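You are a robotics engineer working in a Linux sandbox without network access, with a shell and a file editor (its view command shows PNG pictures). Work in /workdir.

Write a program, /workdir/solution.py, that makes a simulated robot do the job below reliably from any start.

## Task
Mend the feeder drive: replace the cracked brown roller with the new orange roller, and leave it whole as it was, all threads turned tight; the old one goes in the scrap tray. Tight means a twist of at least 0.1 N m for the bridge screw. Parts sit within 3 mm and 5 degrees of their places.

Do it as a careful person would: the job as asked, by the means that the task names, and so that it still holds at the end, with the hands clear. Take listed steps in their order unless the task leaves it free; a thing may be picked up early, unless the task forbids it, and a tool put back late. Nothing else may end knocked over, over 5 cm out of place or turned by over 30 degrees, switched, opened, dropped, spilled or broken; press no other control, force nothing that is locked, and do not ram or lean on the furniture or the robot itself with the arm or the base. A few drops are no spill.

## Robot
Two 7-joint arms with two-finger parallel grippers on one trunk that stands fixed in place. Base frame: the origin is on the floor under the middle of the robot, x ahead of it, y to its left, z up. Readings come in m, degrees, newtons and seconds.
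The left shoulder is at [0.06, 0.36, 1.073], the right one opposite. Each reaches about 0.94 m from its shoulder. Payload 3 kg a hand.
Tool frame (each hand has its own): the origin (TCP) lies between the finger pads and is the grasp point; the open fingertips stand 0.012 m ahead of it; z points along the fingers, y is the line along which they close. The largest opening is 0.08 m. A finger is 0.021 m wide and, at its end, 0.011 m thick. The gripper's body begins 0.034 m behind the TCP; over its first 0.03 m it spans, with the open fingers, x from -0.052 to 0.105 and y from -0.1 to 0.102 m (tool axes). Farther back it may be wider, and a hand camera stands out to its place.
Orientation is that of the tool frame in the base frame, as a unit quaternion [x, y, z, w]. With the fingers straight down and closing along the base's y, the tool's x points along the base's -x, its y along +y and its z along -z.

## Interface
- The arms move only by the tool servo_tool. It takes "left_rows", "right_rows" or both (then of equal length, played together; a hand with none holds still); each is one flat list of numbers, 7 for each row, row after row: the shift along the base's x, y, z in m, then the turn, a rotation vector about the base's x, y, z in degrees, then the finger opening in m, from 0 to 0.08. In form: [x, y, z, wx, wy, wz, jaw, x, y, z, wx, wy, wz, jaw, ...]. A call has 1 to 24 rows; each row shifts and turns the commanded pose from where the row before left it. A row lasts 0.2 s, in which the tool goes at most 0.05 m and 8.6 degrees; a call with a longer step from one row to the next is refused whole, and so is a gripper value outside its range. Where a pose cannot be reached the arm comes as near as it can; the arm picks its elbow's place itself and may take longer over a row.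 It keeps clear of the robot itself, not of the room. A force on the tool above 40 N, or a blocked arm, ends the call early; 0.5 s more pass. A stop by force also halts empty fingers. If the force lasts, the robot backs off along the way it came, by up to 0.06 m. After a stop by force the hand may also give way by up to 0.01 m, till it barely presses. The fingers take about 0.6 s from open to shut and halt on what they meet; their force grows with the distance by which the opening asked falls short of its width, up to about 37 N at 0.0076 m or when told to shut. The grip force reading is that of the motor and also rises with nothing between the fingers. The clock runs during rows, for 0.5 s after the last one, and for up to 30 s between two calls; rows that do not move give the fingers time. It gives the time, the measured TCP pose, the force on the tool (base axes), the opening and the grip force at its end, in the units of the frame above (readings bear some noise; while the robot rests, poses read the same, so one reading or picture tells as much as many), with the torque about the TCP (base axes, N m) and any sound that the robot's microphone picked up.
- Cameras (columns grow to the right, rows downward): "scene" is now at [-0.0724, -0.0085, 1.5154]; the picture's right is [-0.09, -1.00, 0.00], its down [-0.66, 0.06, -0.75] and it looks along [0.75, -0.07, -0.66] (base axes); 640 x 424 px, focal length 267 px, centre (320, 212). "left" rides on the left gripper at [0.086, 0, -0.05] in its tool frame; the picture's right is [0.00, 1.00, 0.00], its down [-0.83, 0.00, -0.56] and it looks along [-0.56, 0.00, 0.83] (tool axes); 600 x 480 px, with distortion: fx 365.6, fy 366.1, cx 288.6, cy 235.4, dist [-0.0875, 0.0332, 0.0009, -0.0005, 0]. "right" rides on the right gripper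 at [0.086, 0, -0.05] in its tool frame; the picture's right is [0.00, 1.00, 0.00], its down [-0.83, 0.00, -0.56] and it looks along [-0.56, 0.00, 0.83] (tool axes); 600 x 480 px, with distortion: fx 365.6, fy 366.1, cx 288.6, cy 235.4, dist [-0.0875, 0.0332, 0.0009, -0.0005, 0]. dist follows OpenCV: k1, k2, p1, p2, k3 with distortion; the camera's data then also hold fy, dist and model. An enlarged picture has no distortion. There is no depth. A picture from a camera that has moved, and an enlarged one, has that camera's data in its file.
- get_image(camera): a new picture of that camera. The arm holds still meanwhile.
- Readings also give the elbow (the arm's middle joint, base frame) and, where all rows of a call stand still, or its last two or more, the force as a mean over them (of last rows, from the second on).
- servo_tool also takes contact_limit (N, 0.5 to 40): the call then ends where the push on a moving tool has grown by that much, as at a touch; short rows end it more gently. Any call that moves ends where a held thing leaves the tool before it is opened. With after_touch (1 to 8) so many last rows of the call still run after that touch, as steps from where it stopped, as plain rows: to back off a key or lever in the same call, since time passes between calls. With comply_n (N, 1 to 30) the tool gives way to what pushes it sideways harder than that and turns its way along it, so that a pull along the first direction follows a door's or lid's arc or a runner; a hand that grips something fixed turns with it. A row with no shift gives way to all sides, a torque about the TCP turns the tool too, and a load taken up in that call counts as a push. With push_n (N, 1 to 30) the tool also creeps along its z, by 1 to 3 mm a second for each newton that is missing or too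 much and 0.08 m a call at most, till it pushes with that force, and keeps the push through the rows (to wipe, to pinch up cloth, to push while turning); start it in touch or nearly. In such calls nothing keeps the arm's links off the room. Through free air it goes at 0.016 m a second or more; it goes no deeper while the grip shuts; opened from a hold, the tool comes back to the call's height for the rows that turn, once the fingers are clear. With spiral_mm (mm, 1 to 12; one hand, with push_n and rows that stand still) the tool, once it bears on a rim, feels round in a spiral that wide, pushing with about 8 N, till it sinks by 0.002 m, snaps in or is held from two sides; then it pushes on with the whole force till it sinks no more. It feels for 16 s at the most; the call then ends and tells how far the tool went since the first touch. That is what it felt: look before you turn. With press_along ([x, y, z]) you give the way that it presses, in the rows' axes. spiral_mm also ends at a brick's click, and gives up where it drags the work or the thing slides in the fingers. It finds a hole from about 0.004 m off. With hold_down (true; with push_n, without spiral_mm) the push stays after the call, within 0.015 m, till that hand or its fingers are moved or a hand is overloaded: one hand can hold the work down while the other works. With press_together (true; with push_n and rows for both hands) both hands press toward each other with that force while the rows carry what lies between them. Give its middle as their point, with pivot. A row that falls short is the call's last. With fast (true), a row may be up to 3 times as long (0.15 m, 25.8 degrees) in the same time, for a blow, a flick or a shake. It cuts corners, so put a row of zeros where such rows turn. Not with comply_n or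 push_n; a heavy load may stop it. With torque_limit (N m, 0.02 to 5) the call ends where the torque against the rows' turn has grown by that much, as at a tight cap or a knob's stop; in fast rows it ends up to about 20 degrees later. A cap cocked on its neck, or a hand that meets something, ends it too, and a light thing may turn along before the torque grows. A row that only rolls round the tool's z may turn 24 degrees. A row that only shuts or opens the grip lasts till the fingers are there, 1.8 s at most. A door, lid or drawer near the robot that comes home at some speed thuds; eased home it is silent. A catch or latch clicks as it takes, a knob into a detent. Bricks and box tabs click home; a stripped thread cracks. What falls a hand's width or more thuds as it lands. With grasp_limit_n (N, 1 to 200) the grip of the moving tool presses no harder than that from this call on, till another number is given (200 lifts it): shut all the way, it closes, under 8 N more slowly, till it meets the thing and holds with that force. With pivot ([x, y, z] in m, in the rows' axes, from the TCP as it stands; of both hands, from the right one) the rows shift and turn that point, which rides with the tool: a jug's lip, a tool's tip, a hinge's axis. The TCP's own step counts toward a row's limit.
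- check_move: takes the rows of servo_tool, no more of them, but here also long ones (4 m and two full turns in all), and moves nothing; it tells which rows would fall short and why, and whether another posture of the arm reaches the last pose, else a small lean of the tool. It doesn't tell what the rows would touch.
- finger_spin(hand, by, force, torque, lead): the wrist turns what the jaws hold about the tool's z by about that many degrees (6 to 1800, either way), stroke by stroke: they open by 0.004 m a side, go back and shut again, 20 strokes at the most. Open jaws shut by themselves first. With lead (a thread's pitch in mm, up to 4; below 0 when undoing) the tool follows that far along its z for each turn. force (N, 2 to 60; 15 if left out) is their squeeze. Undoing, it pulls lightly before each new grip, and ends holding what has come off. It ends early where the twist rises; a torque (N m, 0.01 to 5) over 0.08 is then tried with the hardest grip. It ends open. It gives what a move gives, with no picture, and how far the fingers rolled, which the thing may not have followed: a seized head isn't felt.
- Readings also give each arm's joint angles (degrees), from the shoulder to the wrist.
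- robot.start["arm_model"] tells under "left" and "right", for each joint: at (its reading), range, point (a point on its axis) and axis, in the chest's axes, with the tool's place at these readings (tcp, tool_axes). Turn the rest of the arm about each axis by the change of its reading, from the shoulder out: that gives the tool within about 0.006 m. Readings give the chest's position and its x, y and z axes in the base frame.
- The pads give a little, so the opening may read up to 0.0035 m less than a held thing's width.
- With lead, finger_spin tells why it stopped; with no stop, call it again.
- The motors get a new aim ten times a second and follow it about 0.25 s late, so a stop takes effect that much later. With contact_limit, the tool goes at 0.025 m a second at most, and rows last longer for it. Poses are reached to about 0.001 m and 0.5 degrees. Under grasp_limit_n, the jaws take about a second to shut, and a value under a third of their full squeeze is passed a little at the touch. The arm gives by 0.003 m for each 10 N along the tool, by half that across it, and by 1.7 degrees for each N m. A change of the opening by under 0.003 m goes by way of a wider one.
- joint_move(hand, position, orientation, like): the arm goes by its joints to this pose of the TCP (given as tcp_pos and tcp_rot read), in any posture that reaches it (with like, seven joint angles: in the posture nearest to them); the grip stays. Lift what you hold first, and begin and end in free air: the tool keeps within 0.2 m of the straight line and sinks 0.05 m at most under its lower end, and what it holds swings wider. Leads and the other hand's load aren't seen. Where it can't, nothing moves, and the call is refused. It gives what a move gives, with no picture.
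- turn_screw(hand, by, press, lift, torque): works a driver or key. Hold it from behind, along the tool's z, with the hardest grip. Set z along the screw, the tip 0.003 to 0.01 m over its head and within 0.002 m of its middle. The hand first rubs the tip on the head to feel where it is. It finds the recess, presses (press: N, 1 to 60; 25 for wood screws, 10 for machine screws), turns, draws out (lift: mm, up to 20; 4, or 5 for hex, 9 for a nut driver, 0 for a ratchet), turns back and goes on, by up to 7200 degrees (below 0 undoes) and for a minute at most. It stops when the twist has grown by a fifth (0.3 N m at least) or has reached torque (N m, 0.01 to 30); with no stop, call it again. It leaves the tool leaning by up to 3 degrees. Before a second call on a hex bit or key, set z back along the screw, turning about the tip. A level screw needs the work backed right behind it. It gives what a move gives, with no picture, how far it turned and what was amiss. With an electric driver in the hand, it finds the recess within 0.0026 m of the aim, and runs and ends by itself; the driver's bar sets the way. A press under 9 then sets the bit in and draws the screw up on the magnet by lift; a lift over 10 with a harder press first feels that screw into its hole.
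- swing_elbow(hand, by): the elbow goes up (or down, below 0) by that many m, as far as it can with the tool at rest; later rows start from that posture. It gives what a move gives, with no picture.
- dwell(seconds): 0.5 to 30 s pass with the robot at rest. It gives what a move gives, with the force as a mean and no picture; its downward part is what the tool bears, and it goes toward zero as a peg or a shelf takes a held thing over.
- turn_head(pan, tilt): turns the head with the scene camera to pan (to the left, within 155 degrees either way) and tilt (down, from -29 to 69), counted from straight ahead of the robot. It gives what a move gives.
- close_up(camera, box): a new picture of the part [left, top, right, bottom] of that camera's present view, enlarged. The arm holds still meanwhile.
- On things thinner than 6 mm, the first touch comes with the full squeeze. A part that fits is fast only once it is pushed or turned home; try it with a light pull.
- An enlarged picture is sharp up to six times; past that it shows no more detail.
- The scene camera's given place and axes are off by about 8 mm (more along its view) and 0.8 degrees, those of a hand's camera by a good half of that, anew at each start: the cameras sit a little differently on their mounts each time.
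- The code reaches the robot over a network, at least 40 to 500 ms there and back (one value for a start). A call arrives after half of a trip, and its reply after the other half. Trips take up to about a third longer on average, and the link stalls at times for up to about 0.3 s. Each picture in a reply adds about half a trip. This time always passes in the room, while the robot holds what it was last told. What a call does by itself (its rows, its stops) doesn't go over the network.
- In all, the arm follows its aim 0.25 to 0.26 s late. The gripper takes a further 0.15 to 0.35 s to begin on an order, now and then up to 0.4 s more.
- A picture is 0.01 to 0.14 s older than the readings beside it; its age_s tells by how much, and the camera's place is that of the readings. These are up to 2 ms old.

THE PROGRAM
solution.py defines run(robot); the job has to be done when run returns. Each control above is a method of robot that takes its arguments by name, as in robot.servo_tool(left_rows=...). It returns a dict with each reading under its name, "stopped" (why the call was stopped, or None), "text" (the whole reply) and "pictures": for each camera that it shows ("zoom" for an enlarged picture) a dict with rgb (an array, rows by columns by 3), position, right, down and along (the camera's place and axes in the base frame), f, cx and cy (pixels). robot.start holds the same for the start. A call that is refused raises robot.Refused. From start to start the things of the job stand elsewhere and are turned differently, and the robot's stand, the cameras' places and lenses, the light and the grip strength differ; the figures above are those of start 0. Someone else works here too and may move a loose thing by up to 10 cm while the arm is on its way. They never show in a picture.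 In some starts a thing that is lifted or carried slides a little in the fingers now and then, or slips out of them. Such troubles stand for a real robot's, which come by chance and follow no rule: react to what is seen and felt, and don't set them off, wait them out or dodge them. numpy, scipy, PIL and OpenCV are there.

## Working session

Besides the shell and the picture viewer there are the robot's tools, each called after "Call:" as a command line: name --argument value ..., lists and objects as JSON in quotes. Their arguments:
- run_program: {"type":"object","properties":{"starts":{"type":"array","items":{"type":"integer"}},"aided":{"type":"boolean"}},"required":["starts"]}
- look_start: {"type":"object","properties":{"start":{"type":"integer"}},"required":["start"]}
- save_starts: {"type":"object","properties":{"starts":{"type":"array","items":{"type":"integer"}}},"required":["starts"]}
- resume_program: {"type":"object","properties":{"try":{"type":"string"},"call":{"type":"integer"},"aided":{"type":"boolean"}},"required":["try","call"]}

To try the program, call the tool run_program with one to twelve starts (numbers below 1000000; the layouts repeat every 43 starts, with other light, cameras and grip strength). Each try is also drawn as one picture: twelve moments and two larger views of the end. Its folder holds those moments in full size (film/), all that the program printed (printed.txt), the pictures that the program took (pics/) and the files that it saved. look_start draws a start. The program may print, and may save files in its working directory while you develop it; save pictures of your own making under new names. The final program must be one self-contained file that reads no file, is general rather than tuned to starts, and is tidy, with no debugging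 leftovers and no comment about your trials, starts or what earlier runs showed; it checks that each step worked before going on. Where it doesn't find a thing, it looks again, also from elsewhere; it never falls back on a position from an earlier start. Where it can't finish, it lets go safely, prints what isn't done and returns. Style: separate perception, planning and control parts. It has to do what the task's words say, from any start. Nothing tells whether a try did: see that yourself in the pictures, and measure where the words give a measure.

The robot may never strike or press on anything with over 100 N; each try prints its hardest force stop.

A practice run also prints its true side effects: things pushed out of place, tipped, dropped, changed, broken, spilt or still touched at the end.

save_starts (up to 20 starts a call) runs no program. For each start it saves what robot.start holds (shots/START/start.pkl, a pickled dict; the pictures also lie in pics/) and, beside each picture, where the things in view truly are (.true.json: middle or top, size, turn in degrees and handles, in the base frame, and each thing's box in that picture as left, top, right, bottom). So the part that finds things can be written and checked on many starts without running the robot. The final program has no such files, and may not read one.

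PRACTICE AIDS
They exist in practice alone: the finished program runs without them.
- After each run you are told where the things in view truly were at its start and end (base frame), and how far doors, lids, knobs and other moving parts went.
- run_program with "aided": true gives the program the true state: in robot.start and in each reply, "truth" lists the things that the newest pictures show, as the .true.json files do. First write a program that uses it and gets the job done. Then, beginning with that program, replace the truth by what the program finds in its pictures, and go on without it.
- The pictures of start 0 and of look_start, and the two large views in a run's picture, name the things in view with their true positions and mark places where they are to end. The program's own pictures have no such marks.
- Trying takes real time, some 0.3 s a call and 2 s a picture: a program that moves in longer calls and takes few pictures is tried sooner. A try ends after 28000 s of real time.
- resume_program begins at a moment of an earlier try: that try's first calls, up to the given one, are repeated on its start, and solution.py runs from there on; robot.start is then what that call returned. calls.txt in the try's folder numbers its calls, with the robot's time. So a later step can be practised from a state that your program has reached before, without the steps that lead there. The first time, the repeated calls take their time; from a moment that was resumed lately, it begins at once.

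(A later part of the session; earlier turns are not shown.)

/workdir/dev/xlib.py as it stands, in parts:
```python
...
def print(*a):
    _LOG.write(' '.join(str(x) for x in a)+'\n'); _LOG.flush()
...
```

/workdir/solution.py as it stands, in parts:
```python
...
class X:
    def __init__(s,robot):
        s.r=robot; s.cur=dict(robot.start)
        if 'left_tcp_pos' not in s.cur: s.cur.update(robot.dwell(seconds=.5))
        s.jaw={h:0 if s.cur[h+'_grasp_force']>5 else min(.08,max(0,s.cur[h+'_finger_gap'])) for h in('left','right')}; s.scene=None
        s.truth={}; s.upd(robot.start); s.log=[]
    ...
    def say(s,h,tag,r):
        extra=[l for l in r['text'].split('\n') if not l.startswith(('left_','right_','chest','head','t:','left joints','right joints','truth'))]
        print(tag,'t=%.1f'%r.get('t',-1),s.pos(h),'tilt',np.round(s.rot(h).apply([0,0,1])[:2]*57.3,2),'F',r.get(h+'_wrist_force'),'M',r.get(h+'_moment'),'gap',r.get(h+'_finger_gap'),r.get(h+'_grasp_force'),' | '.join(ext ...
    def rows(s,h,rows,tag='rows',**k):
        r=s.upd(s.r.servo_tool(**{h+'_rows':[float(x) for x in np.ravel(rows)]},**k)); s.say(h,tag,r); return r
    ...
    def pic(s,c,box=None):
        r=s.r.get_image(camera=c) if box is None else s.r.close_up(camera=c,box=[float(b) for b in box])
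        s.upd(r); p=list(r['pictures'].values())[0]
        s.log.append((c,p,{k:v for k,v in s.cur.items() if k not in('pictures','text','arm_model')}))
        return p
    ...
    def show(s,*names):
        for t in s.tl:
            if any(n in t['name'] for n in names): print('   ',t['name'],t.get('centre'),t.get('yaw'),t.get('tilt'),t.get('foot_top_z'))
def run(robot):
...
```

View /workdir/m.png

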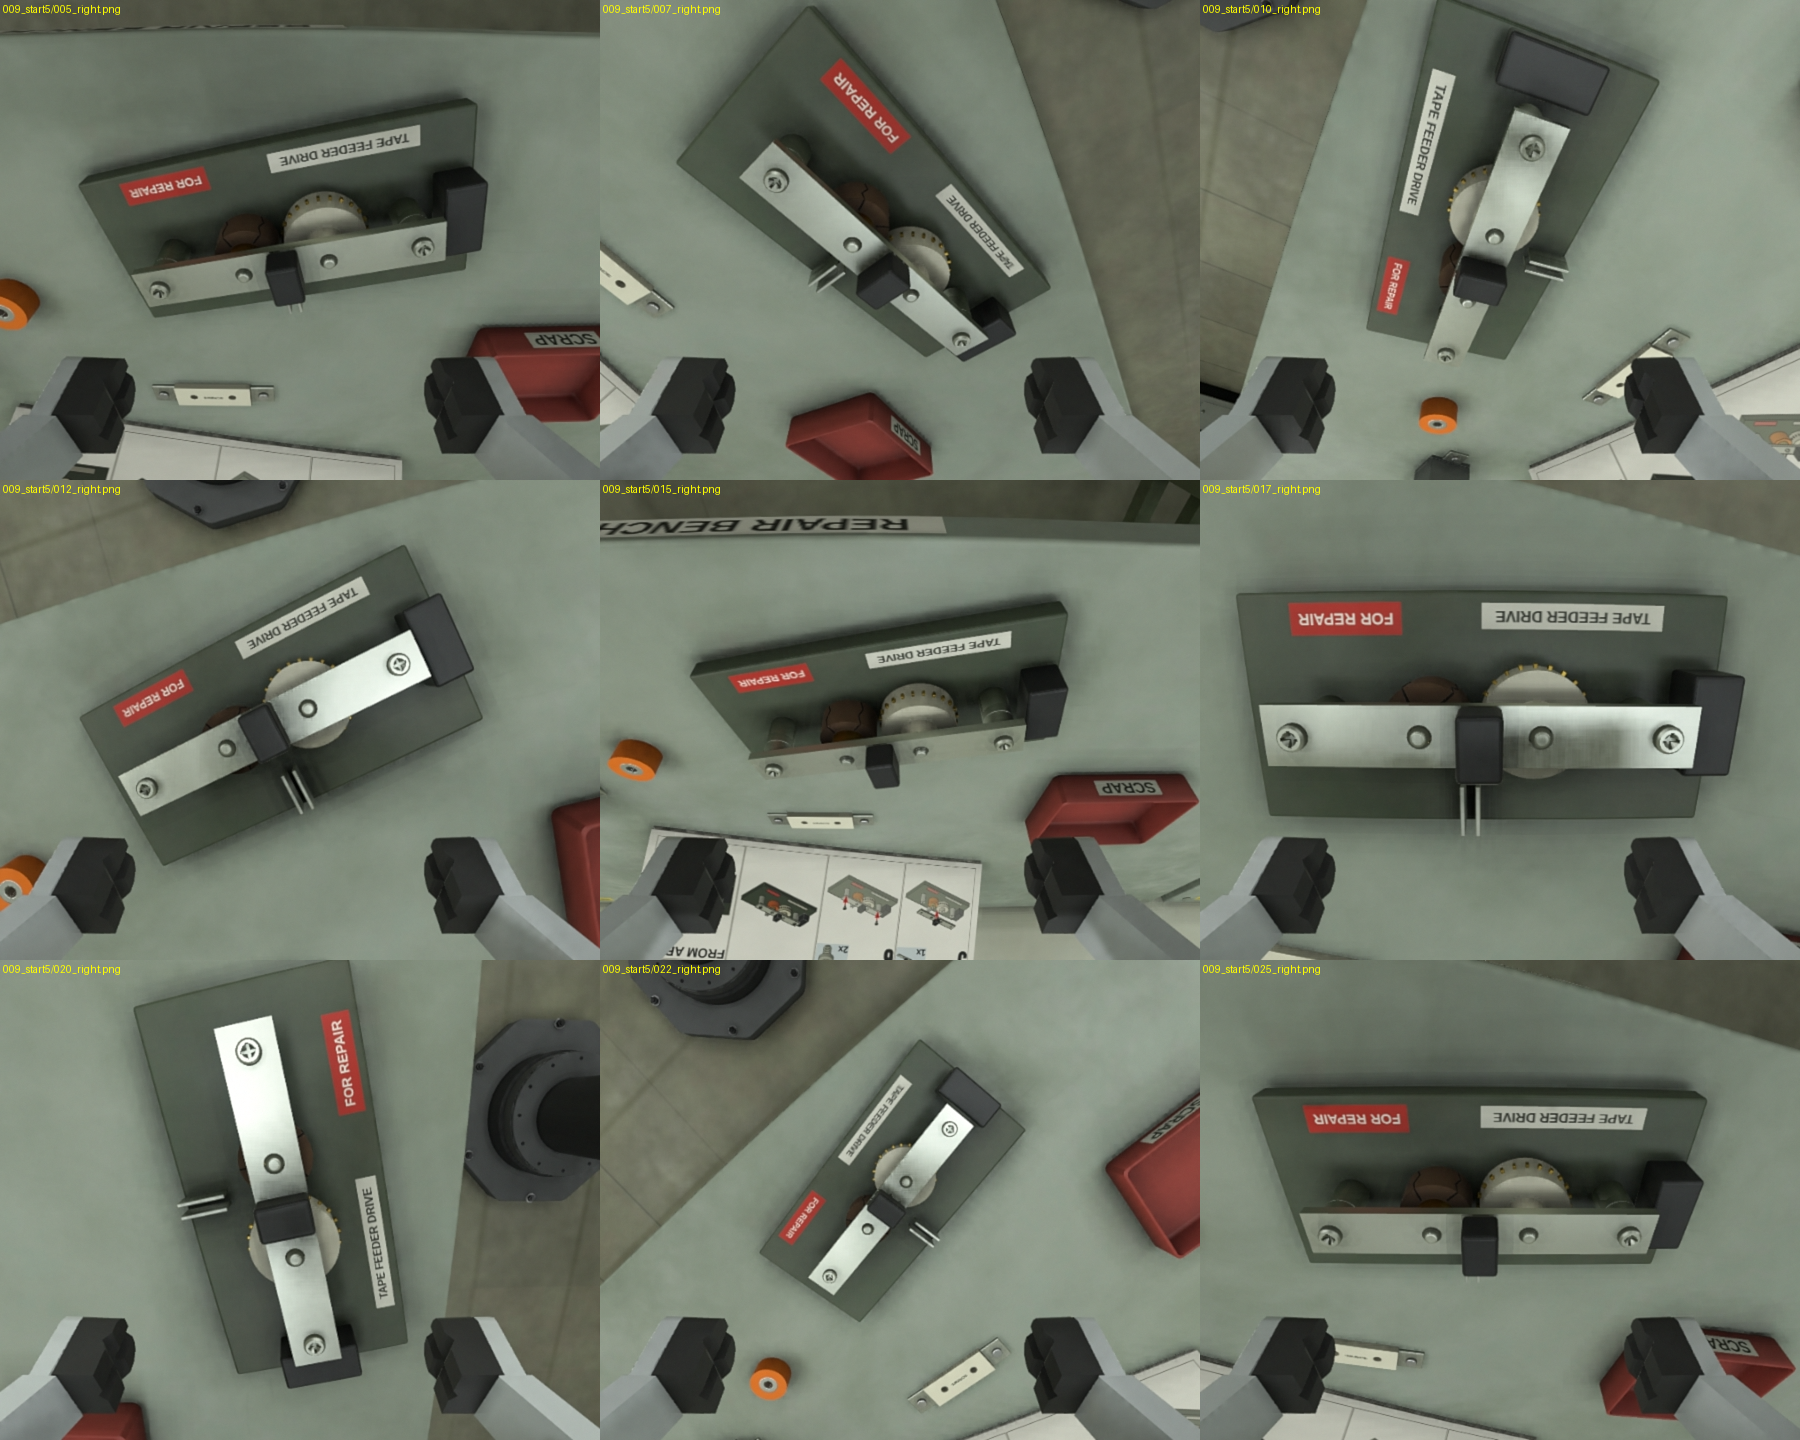

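```bash
cd /workdir; cat > dev/vis.py <<'EOF'
import numpy as np, cv2, pickle
from scipy.spatial.transform import Rotation as Rot
from scipy.ndimage import map_coordinates, gaussian_filter1d
from scipy.optimize import least_squares
np.set_printoptions(precision=4,suppress=True,linewidth=150)
class View:
    def __init__(s,p):
        s.img=p['rgb'].astype(np.float32); s.p=np.array(p['position'],float)
        s.R=Rot.from_matrix(np.array([p['right'],p['down'],p['along']]).T).as_matrix()
        s.f=np.array([p['f'],p.get('fy',p['f'])]); s.c=np.array([p['cx'],p['cy']]); s.d=np.array(p.get('dist',np.zeros(5)))
    def proj(s,P,dx=None):
        q=(np.asarray(P)-s.p)@s.R
        if dx is not None: q=(q-dx[:3])@Rot.from_rotvec(dx[3:]).as_matrix()
        x,y=q[...,0]/q[...,2],q[...,1]/q[...,2]; r=x*x+y*y; k1,k2,p1,p2,k3=s.d
        g=1+r*(k1+r*(k2+r*k3))
        return np.stack([x*g+2*p1*x*y+p2*(r+2*x*x),y*g+p1*(r+2*y*y)+2*p2*x*y],-1)*s.f+s.c
    def sample(s,uv):
        uv=uv.astype(np.float32)-OFF
        return cv2.remap(s.img,uv[...,0],uv[...,1],cv2.INTER_CUBIC)
    def moved(s,dx):
        import copy; v=copy.copy(s); v.p=s.p+s.R@dx[:3]; v.R=s.R@Rot.from_rotvec(dx[3:]).as_matrix(); return v
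OFF=np.float32(0.5)
def frame(x,y,yaw,z=.74):
    R=Rot.from_euler('z',yaw,degrees=True).as_matrix(); t=np.array([x,y,z])
    return lambda P: np.asarray(P)@R.T+t
def rect(v,F,z,u0,u1,v0,v1,res):
    U,V=np.meshgrid(np.arange(u0,u1,res),np.arange(v1,v0,-res))
    return v.sample(v.proj(F(np.stack([U,V,np.full_like(U,z)],-1))))
EOF
cat > dev/t1.py <<'EOF'
from vis import *
L=pickle.load(open('../runs/009_start5/pics.pkl','rb'))
F=frame(.647,.029,-78)
ims=[]
for i,z in [(5,.012),(3,.012),(5,.051),(3,.051)]:
    im=rect(View(L[i][1]),F,z,-.12,.12,-.07,.07,.00025).clip(0,255).astype(np.uint8).copy()
    for k in range(-11,12): cv2.line(im,(480+k*40,0),(480+k*40,10 if k%5 else 25),(255,255,0))
    for k in range(-6,7): cv2.line(im,(0,280+k*40),(10 if k%5 else 25,280+k*40),(255,255,0))
    ims.append(im)
cv2.imwrite('../m.png',np.vstack([np.hstack(ims[:2]),np.hstack(ims[2:])])[...,::-1])
EOF
cd dev; python3 t1.py
```

```text
(no output)
```

View /workdir/m.png

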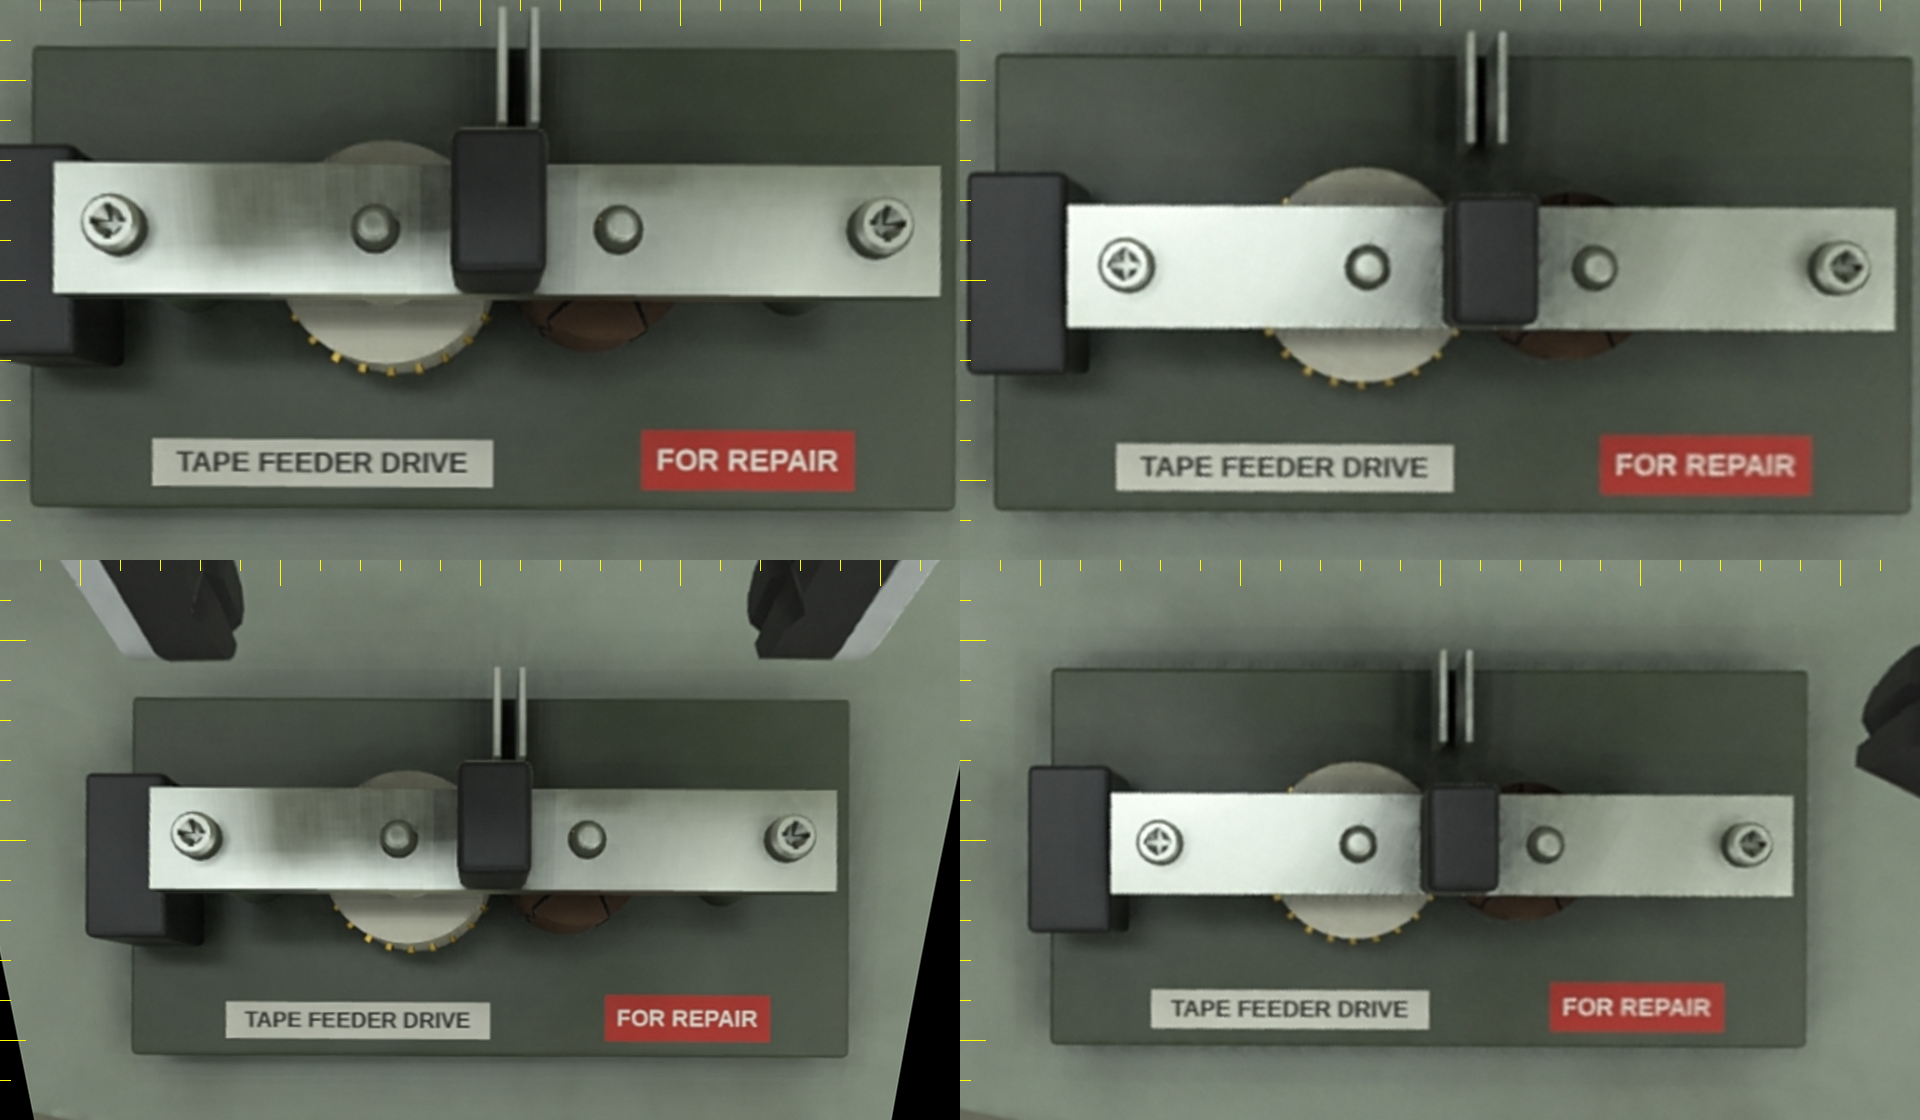

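```bash
cd /workdir/dev; cat >> vis.py <<'EOF'
def seg(a,b,n,inset=.08):
    a=np.array(a,float);b=np.array(b,float);t=np.linspace(inset,1-inset,n)[:,None]
    return a+(b-a)*t, np.tile((b-a)/np.linalg.norm(b-a),(n,1))
def box(u0,u1,v0,v1,z,nu,nv,sides='nesw'):
    S={'s':((u0,v0,z),(u1,v0,z),nu),'e':((u1,v0,z),(u1,v1,z),nv),'n':((u1,v1,z),(u0,v1,z),nu),'w':((u0,v1,z),(u0,v0,z),nv)}
    r=[seg(*S[k]) for k in sides]
    return np.vstack([a for a,b in r]),np.vstack([b for a,b in r])
def edges(v,P,T,W,reach):
    """P points, T tangents (inside on left seen from above), W channel weights (inside brighter)."""
    uv=v.proj(P); t=v.proj(P+T*1e-4)-uv; t/=np.linalg.norm(t,axis=1,keepdims=True)
    n=np.stack([-t[:,1],t[:,0]],1)
    o=v.proj(P+np.cross(T,[0,0,1])*1e-4)-uv; n*=np.sign((n*o).sum(1))[:,None]
    s=np.arange(-reach-2,reach+2.01,.5)
    pr=sum(v.sample(uv[:,None]+n[:,None]*s[None,:,None]+t[:,None]*k) for k in(-1,0,1))/3
    g=-gaussian_filter1d((pr*W[:,None]).sum(2),1.2,axis=1,order=1)*2
    gi=g[:,4:-4]; i=gi.argmax(1)+4; r=np.arange(len(i))
    a,b,c=g[r,i-1],g[r,i],g[r,i+1]; d=s[i]+.5*np.clip(.5*(a-c)/np.minimum(a-2*b+c,-1e-6),-1,1)
    H,Wd=v.img.shape[:2]
    ok=(b>4)&(i>4)&(i<len(s)-5)&(uv[:,0]>4)&(uv[:,0]<Wd-4)&(uv[:,1]>4)&(uv[:,1]<H-4)
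    return uv+n*d[:,None],n,ok
EOF
cat > t2.py <<'EOF'
from vis import *
import sys
L=pickle.load(open('../runs/009_start5/pics.pkl','rb'))
F=frame(.647,.029,-78); F0=lambda T:F(T)-F([0,0,0])
G=np.array([1,1,1])/3;RD=np.array([1,-.5,-.5])
def model(m):
    wu0,wu1,wv0,wv1,ru0,ru1,rv0,rv1,zp,zb,bu,bv,bw,pu,pv,bl=m
    parts=[(box(wu0,wu1,wv0,wv1,zp,16,4),G),(box(ru0,ru1,rv0,rv1,zp,10,4),RD),(box(bu-bl,bu+bl,bv-bw,bv+bw,zb,24,5),G),(box(-.11,.11,-.055,.055,zp,20,10),-G)]
    return np.vstack([p[0][0] for p in parts]),np.vstack([p[0][1] for p in parts]),np.vstack([np.tile(p[1],(len(p[0][0]),1)) for p in parts]),np.concatenate([[i]*len(p[0][0]) for i,p in enumerate(parts)])
m0=np.array([-.081,0,-.0498,-.0383,.035,.086,-.0505,-.0362,.016,.051,0,0,.012,.11,.055,.082])
V=[View(l[1]) for l in L]
dx=np.zeros((len(V),6))
def visible(v,P,T,part):
    n=np.cross(F0(T),[0,0,1]); return (part<2)|(((v.p-F(P))*n).sum(1)<0)|(part==2)&(((v.p-F(P))*n).sum(1)<.04)
def obs(i,m,reach):
    P,T,W,part=model(m); v=V[i].moved(dx[i]); e,n,ok=edges(v,F(P),F0(T),W,reach)
    return e,n,ok&visible(v,P,T,part)
for i in range(len(V)):
    for reach in(14,10,6,3,2):
        e,n,ok=obs(i,m0,reach); P=F(model(m0)[0])
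        dx[i]=least_squares(lambda x:np.r_[((V[i].proj(P,x)-e)*n).sum(1)[ok],x[:3]/.005,x[3:]/.01],dx[i],loss='soft_l1' if reach>5 else 'cauchy',f_scale=reach/6,x_scale=.001).x
m=m0.copy(); N=9
for it in range(3):
    O=[obs(i,m,2) for i in range(N)]
    def res(x):
        P=F(model(x[:16])[0]);return np.concatenate([((V[i].proj(P,x[16+6*i:22+6*i])-O[i][0])*O[i][1]).sum(1)[O[i][2]] for i in range(N)]+[(x[[8,13,14]]-m0[[8,13,14]])/.00001])
    r=least_squares(res,np.r_[m,dx[:N].ravel()],loss='cauchy',f_scale=.2,x_scale=.001); m=r.x[:16]; dx[:N]=r.x[16:].reshape(-1,6)
print(m*1000,np.median(np.abs(r.fun)),len(r.fun))
for i in range(len(V)):
    for reach in(2,2):
        e,n,ok=obs(i,m,reach); P=F(model(m)[0])
        r=least_squares(lambda x:((V[i].proj(P,x)-e)*n).sum(1)[ok],dx[i],loss='cauchy',f_scale=.2,x_scale=.001);dx[i]=r.x
    v=V[i].moved(dx[i])
    Rt=Rot.from_quat(L[i][2]['right_tcp_rot'])
    print(i,np.round(dx[i,:3]*1e3,1),np.round(np.degrees(dx[i,3:]),2),ok.sum(),round(np.median(np.abs(r.fun)),2),np.round(v.p*1e3,2),np.round(Rt.inv().apply(v.p-L[i][2]['right_tcp_pos'])*1e3,1))
EOF
python3 t2.py
```

```text
[-80.7071   0.1354 -49.7405 -38.4573  35.2981  85.8369 -50.2047 -35.9755  16.      51.2767  -0.0015   0.1229  12.1961 110.      55.      82.7672] 0.06674921120894492 1329
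0 [ 1.6 -2.7  5.5] [-0.32  0.13 -0.16] 131 0.05 [524.46  29.62 939.12] [ 86.    1.4 -47.1]
1 [ 2.3 -2.6  4.7] [-0.02 -0.16 -0.36] 131 0.04 [582.84 -76.32 938.2 ] [ 84.9   2.1 -45.7]
2 [ 2.6 -0.9  5.3] [ 0.05  0.34 -0.13] 161 0.06 [588.83 136.16 937.95] [ 85.1   1.6 -47.3]
3 [ 2.7 -0.2  5.1] [-0.06  0.02 -0.23] 177 0.07 [621.29  57.66 968.5 ] [ 84.9   2.6 -47.8]
4 [ -3.7 -32.6   2.5] [-8.24  1.49  1.23] 68 0.06 [444.93  25.45 895.81] [111.6  -2.8 -32. ]
5 [ 2.8 -0.5  4.8] [-0.28  0.09 -0.24] 175 0.07 [605.25  23.18 920.5 ] [ 83.6   3.  -46.8]
6 [ 1.1 -2.2  5.2] [-0.08  0.   -0.18] 176 0.1 [645.46 -19.27 950.25] [ 86.1   1.8 -45.7]
7 [3.3 0.9 6.8] [ 0.02 -0.02 -0.12] 177 0.08 [ 593.09   77.49 1046.94] [ 85.    2.9 -47.1]
8 [ 0.9 -2.   5.9] [-0.29  0.21 -0.22] 132 0.06 [536.71   7.49 922.05] [ 84.4   2.8 -46.2]
9 [ 0.9 -1.9  5.8] [-0.28  0.21 -0.21] 132 0.08 [536.73   7.49 922.08] [ 84.4   2.8 -46.2]
10 [ 0.9 -1.9  5.8] [-0.28  0.22 -0.21] 132 0.08 [536.73   7.47 922.06] [ 84.4   2.7 -46.2]
11 [ 0.9 -1.9  5.9] [-0.27  0.22 -0.21] 132 0.08 [536.75   7.48 922.08] [ 84.3   2.7 -46.2]
12 [ 0.9 -2.   5.9] [-0.28  0.21 -0.22] 132 0.06 [536.72   7.5  922.06] [ 84.4   2.8 -46.2]
13 [ 0.9 -1.9  5.8] [-0.27  0.22 -0.21] 132 0.07 [536.76   7.47 922.08] [ 84.3   2.7 -46.2]
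14 [ 1.  -2.   5.9] [-0.28  0.21 -0.22] 132 0.07 [536.72   7.52 922.05] [ 84.4   2.8 -46.2]
15 [ 0.9 -2.   5.9] [-0.3   0.22 -0.22] 132 0.08 [536.73   7.48 922.01] [ 84.5   2.7 -46.1]
16 [ 1.1 -1.9  5.9] [-0.28  0.2  -0.22] 132 0.08 [536.77   7.55 922.02] [ 84.4   2.8 -46.1]
17 [ 1.  -2.   5.9] [-0.29  0.2  -0.22] 132 0.07 [536.73   7.53 922.04] [ 84.5   2.8 -46.2]
18 [ 0.7 -0.8  5.4] [-0.39  0.14 -0.18] 132 0.08 [538.85   6.72 922.06] [ 86.2   1.2 -46.7]
19 [ 1.8 -1.9  5.9] [-0.24  0.25 -0.17] 132 0.07 [540.86   6.94 922.14] [ 84.7   2.3 -45.8]
20 [ 2.3 -2.8  6.6] [-0.35  0.22 -0.26] 132 0.07 [538.85   6.65 922.12] [ 84.9   3.  -46. ]
21 [ 1.9 -2.1  5.6] [-0.21  0.23 -0.11] 132 0.07 [536.95   6.35 922.15] [ 85.6   1.3 -47.1]
22 [ 1.6 -2.2  5.2] [-0.3   0.2  -0.11] 132 0.07 [538.84   6.6  922.07] [ 85.9   2.9 -46.8]
23 [ 1.9 -2.3  5.6] [-0.3   0.05 -0.14] 132 0.07 [540.93   6.8  922.16] [ 85.3   1.8 -47.5]
24 [ 1.9 -1.7  4.6] [-0.3   0.16 -0.14] 132 0.08 [538.93   6.63 922.22] [ 85.1   1.5 -46.9]
25 [ 1.5 -2.2  5.4] [-0.33  0.24 -0.16] 132 0.06 [536.94   6.42 922.17] [ 85.8   3.  -46.3]
```

```bash
cd /workdir/dev; cat > core.py <<'EOF'
import numpy as np, cv2, pickle
from scipy.spatial.transform import Rotation as Rot
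from scipy.ndimage import gaussian_filter1d
from scipy.optimize import least_squares
np.set_printoptions(precision=4,suppress=True,linewidth=150)
_LOG=open('log.txt','w')
def log(*a):
    _LOG.write(' '.join(str(x) for x in a)+'\n'); _LOG.flush()

def pose(t=(0,0,0),R=np.eye(3)):
    T=np.eye(4); T[:3,:3]=R; T[:3,3]=t; return T
def turn(axis,deg): return Rot.from_euler(axis,deg,degrees=True).as_matrix()
def twist(x): return pose(x[:3],Rot.from_rotvec(x[3:]).as_matrix())
def untwist(T): return np.r_[T[:3,3],Rot.from_matrix(T[:3,:3]).as_rotvec()]
def apply(T,P): return np.asarray(P,float)@T[:3,:3].T+T[:3,3]
inv=np.linalg.inv
DOWN=np.diag([-1.,1,-1])
def hand_pose(p,yaw=0,tilt=0): return pose(p,turn('z',yaw)@turn('y',tilt)@DOWN)
def yaw_of(T): return np.degrees(np.arctan2(T[1,0],T[0,0]))
MOUNT=pose([.086,0,-.05],Rot.from_matrix(np.array([[0,1,0],[-.8272,0,-.5619],[-.5619,0,.8272]]).T).as_matrix())

class View:
    def __init__(s,p,T=None):
        s.img=p['rgb'].astype(np.float32)
        s.T=pose(p['position'],Rot.from_matrix(np.array([p['right'],p['down'],p['along']]).T).as_matrix()) if T is None else T
        s.f=np.array([p['f'],p.get('fy',p['f'])]); s.c=np.array([p['cx'],p['cy']]); s.d=np.array(p.get('dist',np.zeros(5)),float)
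    def proj(s,P):
        q=(np.asarray(P)-s.T[:3,3])@s.T[:3,:3]
        x,y=q[...,0]/q[...,2],q[...,1]/q[...,2]; r=x*x+y*y; k1,k2,p1,p2,k3=s.d
        g=1+r*(k1+r*(k2+r*k3))
        return np.stack([x*g+2*p1*x*y+p2*(r+2*x*x),y*g+p1*(r+2*y*y)+2*p2*x*y],-1)*s.f+s.c
    def ray(s,uv):
        n=((np.asarray(uv,float)-s.c)/s.f).reshape(-1,1,2)
        n=cv2.undistortPointsIter(n,np.eye(3),s.d,None,None,(3,20,1e-9)).reshape(np.shape(uv))
        return np.concatenate([n,np.ones_like(n[...,:1])],-1)@s.T[:3,:3].T
    def on_plane(s,uv,z):
        d=s.ray(uv); return s.T[:3,3]+d*((z-s.T[2,3])/d[...,2:])
    def sample(s,uv):
        uv=uv.astype(np.float32)-np.float32(.5)
        return cv2.remap(s.img,uv[...,0],uv[...,1],cv2.INTER_CUBIC)

GREY=np.array([1,1,1])/3; RED=np.array([1,-.5,-.5])
def seg(a,b,n,w,inset=.08):
    a=np.array(a,float);b=np.array(b,float);t=np.linspace(inset,1-inset,n)[:,None]
    return np.hstack([a+(b-a)*t,np.tile((b-a)/np.linalg.norm(b-a),(n,1)),np.tile(w,(n,1))])
def box(u0,u1,v0,v1,z,nu,nv,w):
    c=[(u0,v0,z),(u1,v0,z),(u1,v1,z),(u0,v1,z)]
    return np.vstack([seg(c[i],c[(i+1)%4],nv if i%2 else nu,w) for i in range(4)])
def edges(v,P,T,W,reach,least=4):
    uv=v.proj(P); t=v.proj(P+T*1e-4)-uv; t/=np.linalg.norm(t,axis=1,keepdims=True)
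    n=np.stack([-t[:,1],t[:,0]],1)
    s=np.arange(-reach-2,reach+2.01,.5)
    pr=sum(v.sample(uv[:,None]+n[:,None]*s[None,:,None]+t[:,None]*k) for k in(-1,0,1))/3
    g=-gaussian_filter1d((pr*W[:,None]).sum(2),1.2,axis=1,order=1)*2
    i=g[:,4:-4].argmax(1)+4; r=np.arange(len(i))
    a,b,c=g[r,i-1],g[r,i],g[r,i+1]; d=s[i]+.5*np.clip(.5*(a-c)/np.minimum(a-2*b+c,-1e-6),-1,1)
    H,Wd=v.img.shape[:2]
    ok=(b>least)&(i>4)&(i<len(s)-5)&(uv[:,0]>4)&(uv[:,0]<Wd-4)&(uv[:,1]>4)&(uv[:,1]<H-4)
    return uv+n*d[:,None],n,ok
ZP,ZB=.016,.051
LABELS=np.vstack([box(-.08,0,-.0494,-.0382,ZP,16,4,GREY),box(.035,.085,-.0498,-.0358,ZP,10,4,RED)])
PLATE=box(-.11,.11,-.055,.055,ZP-.0015,20,10,-GREY)
BRIDGE=box(-.082,.082,-.012,.012,ZB,24,5,GREY)
def facing_away(E,v,T,margin=0):
    return ((apply(inv(T),v.T[:3,3])-E[:,:3])*np.cross(E[:,3:6],[0,0,1])).sum(1)<margin
def drive_edges(v,T,bridge=True):
    return np.vstack([LABELS,PLATE[facing_away(PLATE,v,T)]]+([BRIDGE[facing_away(BRIDGE,v,T,.04)]] if bridge else []))
def fit(v,E,T,sigma,reaches=(12,8,5,3,2)):
    sigma=np.array(sigma,float); x=np.zeros(6)
    for reach in reaches:
        M=T@twist(x*sigma)
        e,n,ok=edges(v,apply(M,E[:,:3]),E[:,3:6]@M[:3,:3].T,E[:,6:],reach)
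        P,e,n=E[ok,:3],e[ok],n[ok]
        r=least_squares(lambda x:np.r_[((v.proj(apply(T@twist(x*sigma),P))-e)*n).sum(1),x*.2],x,loss='cauchy',f_scale=max(.2,reach/6-.2)); x=r.x
    return T@twist(x*sigma),(np.abs(r.fun[:-6])<.5).sum()/len(E)
FREE=[.01,.01,.01,.02,.02,.04]

class Arm:
    def __init__(s,robot,side):
        s.robot=robot; s.side=side; s.mount=MOUNT.copy()
        s.r=robot.start if side+'_tcp_pos' in robot.start else robot.dwell(seconds=.5)
        s.aim=s.measured(); s.jaw=0 if s.read('grasp_force')>5 else min(.08,s.read('finger_gap')); s.pics=[]
    def read(s,k): return np.array(s.r[s.side+'_'+k])
    def measured(s): return pose(s.read('tcp_pos'),Rot.from_quat(s.read('tcp_rot')).as_matrix())
    @property
    def at(s): return s.aim[:3,3].copy()
    def note(s,tag):
        r=s.r; extra=[l for l in r['text'].split('\n') if not l.startswith(('left_','right_','chest','head','t:','left joints','right joints','truth'))]
        M=s.measured()
        log(s.side[0],tag,'t=%.1f'%r['t'],np.round(M[:3,3]*1e3,1),'ang',np.round(np.r_[M[:2,2]*57.3,yaw_of(M@pose(R=DOWN))],1),'F',s.read('wrist_force'),'M',s.read('moment'),'gap',s.read('finger_gap'),s.read('grasp_force'),' | '.join(extra).replace("; the commanded pose now lies on the row's line, as far along as the tool got",''))
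    def play(s,rows,tag='rows',**k):
        for i in range(0,len(rows),24):
            part=np.array(rows[i:i+24],float)
            s.r=s.robot.servo_tool(**{s.side+'_rows':part.ravel().tolist()},**k); s.note(tag)
            if s.r['stopped'] or 'push_n' in k or 'comply_n' in k:
                s.aim=s.measured()
                if s.r['stopped']: return False
            else:
                for w in part: s.aim=pose(s.at+w[:3],Rot.from_rotvec(w[3:6],degrees=True).as_matrix()@s.aim[:3,:3])
        return True
    def rows_to(s,T,step=.04,start=None):
        A=s.aim if start is None else start
        d=T[:3,3]-A[:3,3]; w=Rot.from_matrix(T[:3,:3]@A[:3,:3].T).as_rotvec(degrees=True)
        n=int(max(np.linalg.norm(d)/step,np.linalg.norm(w)/8))+1
        return [np.r_[d/n,w/n,s.jaw]]*n
    def still(s,n): return [np.r_[np.zeros(6),s.jaw]]*n
    def go(s,T,step=.04,hold=3,jaw=None,**k):
        if jaw is not None: s.jaw=jaw
        return s.play(s.rows_to(T,step)+s.still(hold),'go',**k)
    def by(s,d,**k): return s.go(pose(d)@s.aim,**k)
    def grip(s,jaw,**k):
        s.jaw=jaw; return s.play(s.still(2),'grip',**k)
    def call(s,name,**k):
        s.r=getattr(s.robot,name)(hand=s.side,**k); s.aim=s.measured(); s.note(name); return s.r
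    def look(s,at=None,width=None):
        T=s.aim@s.mount
        if at is None: r=s.robot.get_image(camera=s.side)
        else:
            u,v=s.last_proj(at); h=width*.8; u=np.clip(u,width/2,600-width/2); v=np.clip(v,h/2,480-h/2)
            r=s.robot.close_up(camera=s.side,box=[float(u-width/2),float(v-h/2),float(u+width/2),float(v+h/2)])
        p=list(r['pictures'].values())[0]; s.truth=r.get('truth'); s.pics.append((p,s.aim.copy(),s.measured(),s.mount.copy()))
        return View(p,T)
    def last_proj(s,P):
        q=apply(inv(s.aim@s.mount),P); return q[:2]/q[2]*365.8+[288.6,235.4]
    def view_pose(s,P,yaw,tilt,dist):
        T=hand_pose([0,0,0],yaw,tilt); C=T@s.mount
        T[:3,3]=np.array(P)-C[:3,2]*dist-C[:3,3]; return T
def truth(tl,name):
    return [t for t in tl if name in t['name']]
def show(tl,*names):
    for t in tl or []:
        if any(n in t['name'] for n in names): log('      ',t['name'],t.get('centre'),t.get('yaw'),t.get('tilt'),t.get('foot_top_z'))
class Scene:
    def __init__(s,robot): s.robot=robot; s.v=View(robot.get_image(camera='scene')['pictures']['scene'])
    def zoom(s,P,w=60,*names):
        u,v=s.v.proj(P); h=w*424/640
        r=s.robot.close_up(camera='scene',box=[float(u-w/2),float(v-h/2),float(u+w/2),float(v+h/2)]); show(r.get('truth'),*names); s.truth=r.get('truth')
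        return View(r['pictures']['zoom'])
def calibrate(samples,T0,mount):
    """samples: (hand pose, drive pose in camera)"""
    def res(x):
        M=mount@twist(x[:6]); B=pose(T0[:3,3]+x[6:9],turn('z',yaw_of(T0)+np.degrees(x[9])))
        return np.concatenate([untwist(inv(B)@H@M@C)/([.0003]*3+[.002]*3) for H,C in samples]+[x[:6]/([.006]*3+[.01]*3)])
    r=least_squares(res,np.zeros(10),x_scale=.001); x=r.x
    return mount@twist(x[:6]),pose(T0[:3,3]+x[6:9],turn('z',yaw_of(T0)+np.degrees(x[9]))),r.fun[:-6].reshape(-1,6)*([.3]*3+[.115]*3)
EOF
cat > x.sh <<'EOF'
#!/bin/bash
cat /workdir/dev/core.py - > /workdir/solution.py
EOF
./x.sh <<'EOF'
def run(robot):
    R=Arm(robot,'right'); L=Arm(robot,'left')
    b=truth(robot.start['truth'],'base')[0]; c=np.array(b['centre']); yaw=b['yaw']
    L.go(hand_pose([.45,.42,1.1]))
    P=[c[0],c[1],.76]
    R.go(hand_pose([c[0],c[1],.95]))
    for yw,tilt,dist in [(0,0,.22),(60,0,.22),(-60,0,.22),(0,34,.22),(0,10,.3),(12,20,.17),(90,20,.2),(-40,20,.3),(12,0,.2),(-90,0,.22),(0,0,.22)]:
        R.go(R.view_pose(P,yw,tilt,dist),hold=0); R.look(); R.by([0,0,0],hold=1); R.look()
    R.go(hand_pose([.55,-.35,1.05]))
    L.go(hand_pose([c[0],c[1],.95]))
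    for yw,tilt,dist in [(0,0,.22),(60,0,.22),(-60,0,.22),(0,34,.22),(-90,0,.22),(0,0,.22)]:
        L.go(L.view_pose(P,yw,tilt,dist),hold=3); L.look()
    pickle.dump((R.pics,L.pics),open('pics.pkl','wb'))
EOF
cat > t3.py <<'EOF'
from core import *
import sys,glob
d=sorted(glob.glob('../runs/*'))[-1]
T0=pose([.647,.029,.74],turn('z',-78))
for pics,sl in zip(pickle.load(open(d+'/pics.pkl','rb')),(slice(1,None,2),slice(None))):
    S=[];Q=[]
    for p,aim,meas,m in pics:
        v=View(p,aim@MOUNT); T,q=fit(v,drive_edges(v,T0),T0,FREE); S.append((aim,inv(v.T)@T,meas,View(p).T@inv(MOUNT))); Q.append(q)
    print(np.round(Q,2))
    if sl.start: print('settle',[round(np.linalg.norm(S[i][1][:3,3]-S[i+1][1][:3,3])*1e3,2) for i in range(0,len(S),2)])
    for k in (0,2,3):
        M,B,r=calibrate([(s[k],s[1]) for s in S[sl]],T0,MOUNT)
        print(k,np.round(M[:3,3]*1e3,2),np.round(np.degrees(untwist(inv(MOUNT)@M)[3:]),2),np.round(B[:3,3]*1e3,2),round(yaw_of(B),2),'rms',np.round(r.std(0),2))
        if k==0: print(np.round(r,2))
EOF
```

```text
(no output)
```

Call:
run_program --starts '[5]' --aided true

```text
start 5: the program ran to its end; ended at 77 s after 60 calls; force stops 0; side effects: none; picture: runs/010_start5/film.png
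truly, at the start (base frame, m): feeder drive base middle [0.647, 0.029, 0.767], turned -78.0 degrees; tape sprocket middle [0.642, 0.051, 0.772], turned -78.0 degrees; new orange roller middle [0.718, -0.181, 0.749], turned -25.0 degrees; brass spacer middle [0.651, 0.007, 0.781], turned -78.0 degrees; steel bridge middle [0.647, 0.029, 0.797], turned -78.0 degrees; bridge screw middle [0.632, 0.097, 0.789], turned -78.0 degrees; bridge screw middle [0.661, -0.04, 0.789], turned -78.0 degrees; cracked brown roller middle [0.651, 0.007, 0.768], turned -78.0 degrees; scrap top [0.8, 0.25, 0.744], turned -90.0 degrees; scrap tray middle [0.8, 0.25, 0.755], turned -90.0 degrees; cross screwdriver middle [0.782, -0.306, 0.846], turned -107.0 degrees
truly, at the end (base frame, m): feeder drive base middle [0.647, 0.029, 0.767], turned -78.0 degrees; tape sprocket middle [0.642, 0.051, 0.772], turned -78.0 degrees; new orange roller middle [0.718, -0.181, 0.749], turned -25.0 degrees; brass spacer middle [0.651, 0.007, 0.781], turned -78.0 degrees; steel bridge middle [0.647, 0.029, 0.797], turned -78.0 degrees; bridge screw middle [0.632, 0.097, 0.789], turned -78.0 degrees; bridge screw middle [0.661, -0.04, 0.789], turned -78.0 degrees; cracked brown roller middle [0.651, 0.007, 0.768], turned -78.0 degrees; scrap top [0.8, 0.25, 0.744], turned -90.0 degrees; cross screwdriver middle [0.782, -0.306, 0.846], turned -107.0 degrees; scrap tray middle [0.8, 0.25, 0.755], turned -90.0 degrees; leaflet middle [1.012, -0.065, 0.873], turned -105.0 degrees
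```

```bash
cd /workdir/dev; python3 t3.py
```

```text
[0.92 0.92 0.93 0.92 0.88 0.9  0.09 0.07 0.08 0.11 0.06 0.05 0.07 0.08 0.24 0.96 0.08 0.14 0.09 0.06 0.11 0.07]
settle [np.float64(0.36), np.float64(0.16), np.float64(0.47), np.float64(4.79), np.float64(0.98), np.float64(1.25), np.float64(2.26), np.float64(18.53), np.float64(9.51), np.float64(9.66), np.float64(12.44)]
0 [ 89.19  19.35 -56.47] [-2.04 -4.47 11.4 ] [648.36  31.99 748.91] -86.23 rms [4.2  3.58 9.18 3.25 4.68 4.87]
[[  2.06  -2.47   5.26   2.57   2.36  -3.9 ]
 [  2.36  -3.83   6.48  -0.98   3.54  -3.91]
 [  1.66  -3.87   6.2    2.99  -0.86  -4.07]
 [  4.71   4.24   4.21   1.2    4.13   0.64]
 [  6.33  -4.74   5.53  -8.81   3.24   2.8 ]
 [ -1.2    0.34   3.03   0.63  -1.95  -1.3 ]
 [ -0.88   0.74 -24.75   1.42  13.07   1.34]
 [ -7.24  -3.12   5.35  -3.99   3.98  10.82]
 [ -7.96   4.96 -10.9   -0.18  -2.45   6.25]
 [  0.78   3.95  -0.82   1.7    5.44  -2.3 ]
 [ -0.63   3.8    0.41   0.55  -5.15  -6.37]]
2 [ 83.86  10.83 -65.41] [ 3.51 -2.93  3.17] [637.51  34.8  749.23] -88.89 rms [8.44 3.59 8.8  3.22 4.83 5.8 ]
3 [ 84.02  10.25 -66.75] [ 3.52 -2.78  3.  ] [637.19  35.31 752.46] -88.69 rms [8.31 3.95 9.12 3.23 4.82 5.78]
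[0.92 0.93 0.9  0.94 0.85 0.68]
0 [ 94.19   1.53 -54.38] [-2.09 -0.56  3.24] [650.75  29.15 743.03] -77.69 rms [3.01 2.64 1.27 1.7  1.46 3.59]
[[ 1.59  0.82  0.86  2.23  0.81 -3.63]
 [-4.21 -0.15  0.99  0.6   2.23 -3.56]
 [ 3.   -3.13  0.59  1.53 -1.59 -3.56]
 [ 3.95 -0.54  1.09 -1.92  1.94  3.64]
 [-2.09  5.13 -1.43 -1.14  2.16  3.63]
 [-2.24 -2.13 -2.1  -2.18 -0.57  3.49]]
2 [ 91.87  -2.82 -56.62] [-0.15  0.44 -0.21] [646.49  29.26 741.16] -77.99 rms [2.56 0.94 0.7  0.08 0.1  0.05]
3 [ 91.51  -2.75 -57.17] [-0.07  0.37 -0.18] [644.74  29.21 741.68] -78.03 rms [2.89 0.6  0.78 0.12 0.06 0.05]
```

```bash
cd /workdir; cut -c1-50,100-400 runs/010_start5/log.txt | awk 'length>75' | head; cd dev; python3 - <<'EOF'
from core import *
for pics in pickle.load(open('../runs/010_start5/pics.pkl','rb')):
  for p,aim,meas,m in pics[1::2]:
    x=untwist(inv(aim)@meas); print(np.round(x[:3]*1e3,1),np.round(np.degrees(x[3:]),2))
EOF
```

```text
r go t=18.7 [672.6  35.2 889.6] ang [-25.1   3.5 -p 0.0798 0.1 right hand out of reach, approached as far as the arm can: row 8 (row 8: the arm is stretched; short by 0.008 m and 7.0 degrees)
l go t=69.3 [680.3  33.1 889.6] ang [-28.5   1.9  p 0.0799 0.0 left hand out of reach, approached as far as the arm can: row 9 (row 9: the arm is stretched; short by 0.008 m and 7.0 degrees)
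[-0.7 -0.3 -0.5] [0. 0. 0.]
[-0.1 -0.6 -0.8] [ 0.16 -0.04 -0.1 ]
[-0.7  0.1  0.5] [-0.11 -0.2  -0.16]
[13.7  6.4 10.3] [-4.48 -7.48 14.27]
[15.7  5.9  3.2] [-4.71 -7.64 14.25]
[15.7  9.4  6.2] [-4.66 -7.6  14.33]
[-6.  16.7 -2.1] [-4.73 -7.59 14.19]
[14.7 -5.4  6.7] [-4.32 -7.6  14.27]
[14.8  9.5  0.8] [-4.53 -7.53 14.16]
[  6.4 -16.6  -0.5] [-4.64 -7.24 14.23]
[16.   4.9 -0.6] [-4.37 -7.59 14.38]
[ 0.1 -1.5 -0.8] [-0.06  0.1   0.16]
[7.2 4.1 5.9] [-2.17 -4.03  7.49]
[8.8 3.8 0.5] [-2.18 -3.9   7.23]
```

```bash
cd /workdir/dev; sed -i "s/if s.r\['stopped'\] or 'push_n' in k/if s.r['stopped'] or 'out of reach' in s.r['text'] or 'push_n' in k/" core.py
./x.sh <<'EOF'
def run(robot):
    R=Arm(robot,'right'); L=Arm(robot,'left')
    b=truth(robot.start['truth'],'base')[0]; c=np.array(b['centre']); yaw=b['yaw']
    L.go(hand_pose([.45,.42,1.1]))
    P=[c[0],c[1],.76]
    R.go(hand_pose([c[0],c[1],.95]))
    for yw,tilt,dist in [(0,0,.22),(60,0,.22),(-60,0,.22),(0,-10,.26),(0,10,.3),(12,0,.17),(90,0,.2),(-40,0,.3),(12,0,.2),(-90,0,.22),(0,0,.22)]:
        R.go(R.view_pose(P,yw,tilt,dist),hold=0); R.look(); R.by([0,0,0],hold=1); R.look()
    R.go(hand_pose([.55,-.35,1.05]))
    L.go(hand_pose([c[0],c[1],.95]))
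    for yw,tilt,dist in [(0,0,.22),(60,0,.22),(-60,0,.22),(0,-10,.26),(-90,0,.22),(0,0,.22)]:
        L.go(L.view_pose(P,yw,tilt,dist),hold=3); L.look()
    pickle.dump((R.pics,L.pics),open('pics.pkl','wb'))
EOF
```

```text
(no output)
```

Call:
run_program --starts '[5]' --aided true

```text
start 5: the program ran to its end; ended at 74 s after 60 calls; force stops 0; side effects: none; picture: runs/011_start5/film.png
truly, at the start (base frame, m): feeder drive base middle [0.647, 0.029, 0.767], turned -78.0 degrees; tape sprocket middle [0.642, 0.051, 0.772], turned -78.0 degrees; new orange roller middle [0.718, -0.181, 0.749], turned -25.0 degrees; brass spacer middle [0.651, 0.007, 0.781], turned -78.0 degrees; steel bridge middle [0.647, 0.029, 0.797], turned -78.0 degrees; bridge screw middle [0.632, 0.097, 0.789], turned -78.0 degrees; bridge screw middle [0.661, -0.04, 0.789], turned -78.0 degrees; cracked brown roller middle [0.651, 0.007, 0.768], turned -78.0 degrees; scrap top [0.8, 0.25, 0.744], turned -90.0 degrees; scrap tray middle [0.8, 0.25, 0.755], turned -90.0 degrees; cross screwdriver middle [0.782, -0.306, 0.846], turned -107.0 degrees
truly, at the end (base frame, m): feeder drive base middle [0.647, 0.029, 0.767], turned -78.0 degrees; tape sprocket middle [0.642, 0.051, 0.772], turned -78.0 degrees; new orange roller middle [0.718, -0.181, 0.749], turned -25.0 degrees; brass spacer middle [0.651, 0.007, 0.781], turned -78.0 degrees; steel bridge middle [0.647, 0.029, 0.797], turned -78.0 degrees; bridge screw middle [0.632, 0.097, 0.789], turned -78.0 degrees; bridge screw middle [0.661, -0.04, 0.789], turned -78.0 degrees; cracked brown roller middle [0.651, 0.007, 0.768], turned -78.0 degrees; scrap top [0.8, 0.25, 0.744], turned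 -90.0 degrees; cross screwdriver middle [0.782, -0.306, 0.846], turned -107.0 degrees; scrap tray middle [0.8, 0.25, 0.755], turned -90.0 degrees; leaflet middle [1.012, -0.065, 0.873], turned -105.0 degrees
```

```bash
cd /workdir/dev; python3 t3.py
```

```text
[0.91 0.92 0.89 0.92 0.9  0.9  0.67 0.66 0.91 0.93 0.88 0.88 0.79 0.79 0.87 0.88 0.92 0.93 0.85 0.82 0.91 0.91]
settle [np.float64(0.13), np.float64(0.29), np.float64(0.22), np.float64(0.77), np.float64(0.56), np.float64(0.47), np.float64(0.32), np.float64(0.24), np.float64(0.66), np.float64(0.53), np.float64(0.3)]
0 [ 83.77   3.4  -47.51] [ 0.2  -0.15  0.35] [645.59  29.45 741.64] -78.53 rms [0.34 0.49 0.68 0.21 0.1  0.11]
[[-0.57 -0.18 -0.75 -0.    0.06 -0.02]
 [ 0.15  0.06  0.95  0.15  0.09  0.08]
 [ 0.03  0.1   0.52  0.02 -0.1  -0.14]
 [-0.46  0.01  0.81  0.03  0.17  0.09]
 [-0.1   0.12  0.78 -0.27  0.2  -0.16]
 [ 0.14  1.24 -0.05  0.31  0.1  -0.13]
 [ 0.4   0.27  0.33 -0.02  0.01 -0.09]
 [-0.04 -0.31 -0.3  -0.03  0.18  0.12]
 [-0.39 -0.11 -0.67 -0.2  -0.02  0.14]
 [ 0.48 -0.3  -0.62 -0.52 -0.07  0.11]
 [ 0.36 -0.9  -1.01 -0.04 -0.06  0.  ]]
2 [ 83.79   2.18 -46.45] [ 0.2   0.12 -0.08] [646.2   28.82 740.36] -78.07 rms [0.49 0.44 0.54 0.14 0.09 0.09]
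3 [ 83.57   2.2  -46.18] [ 0.2   0.13 -0.1 ] [645.77  29.39 742.57] -78.05 rms [0.42 0.54 0.63 0.12 0.07 0.06]
[0.91 0.92 0.89 0.65 0.85 0.92]
0 [ 91.16  -0.49 -53.01] [-0.14  0.14  0.18] [647.19  30.1  738.18] -78.32 rms [0.69 0.33 0.31 0.12 0.08 0.06]
[[ 1.09  0.44  0.38  0.07  0.11 -0.05]
 [-0.14 -0.2   0.14  0.15  0.06  0.03]
 [ 0.78 -0.05 -0.26 -0.11 -0.09 -0.09]
 [-0.57  0.18 -0.19 -0.08  0.16  0.07]
 [-0.67  0.21  0.37 -0.24  0.11  0.03]
 [-0.51 -0.58 -0.44 -0.05  0.13  0.02]]
2 [ 91.91  -2.76 -53.24] [-0.13  0.7  -0.56] [646.57  28.98 738.07] -77.52 rms [0.56 0.5  0.28 0.1  0.11 0.07]
3 [ 91.29   0.16 -56.6 ] [-0.07 -0.03  0.4 ] [645.62  28.69 741.34] -78.75 rms [0.53 0.69 0.39 0.09 0.05 0.08]
```

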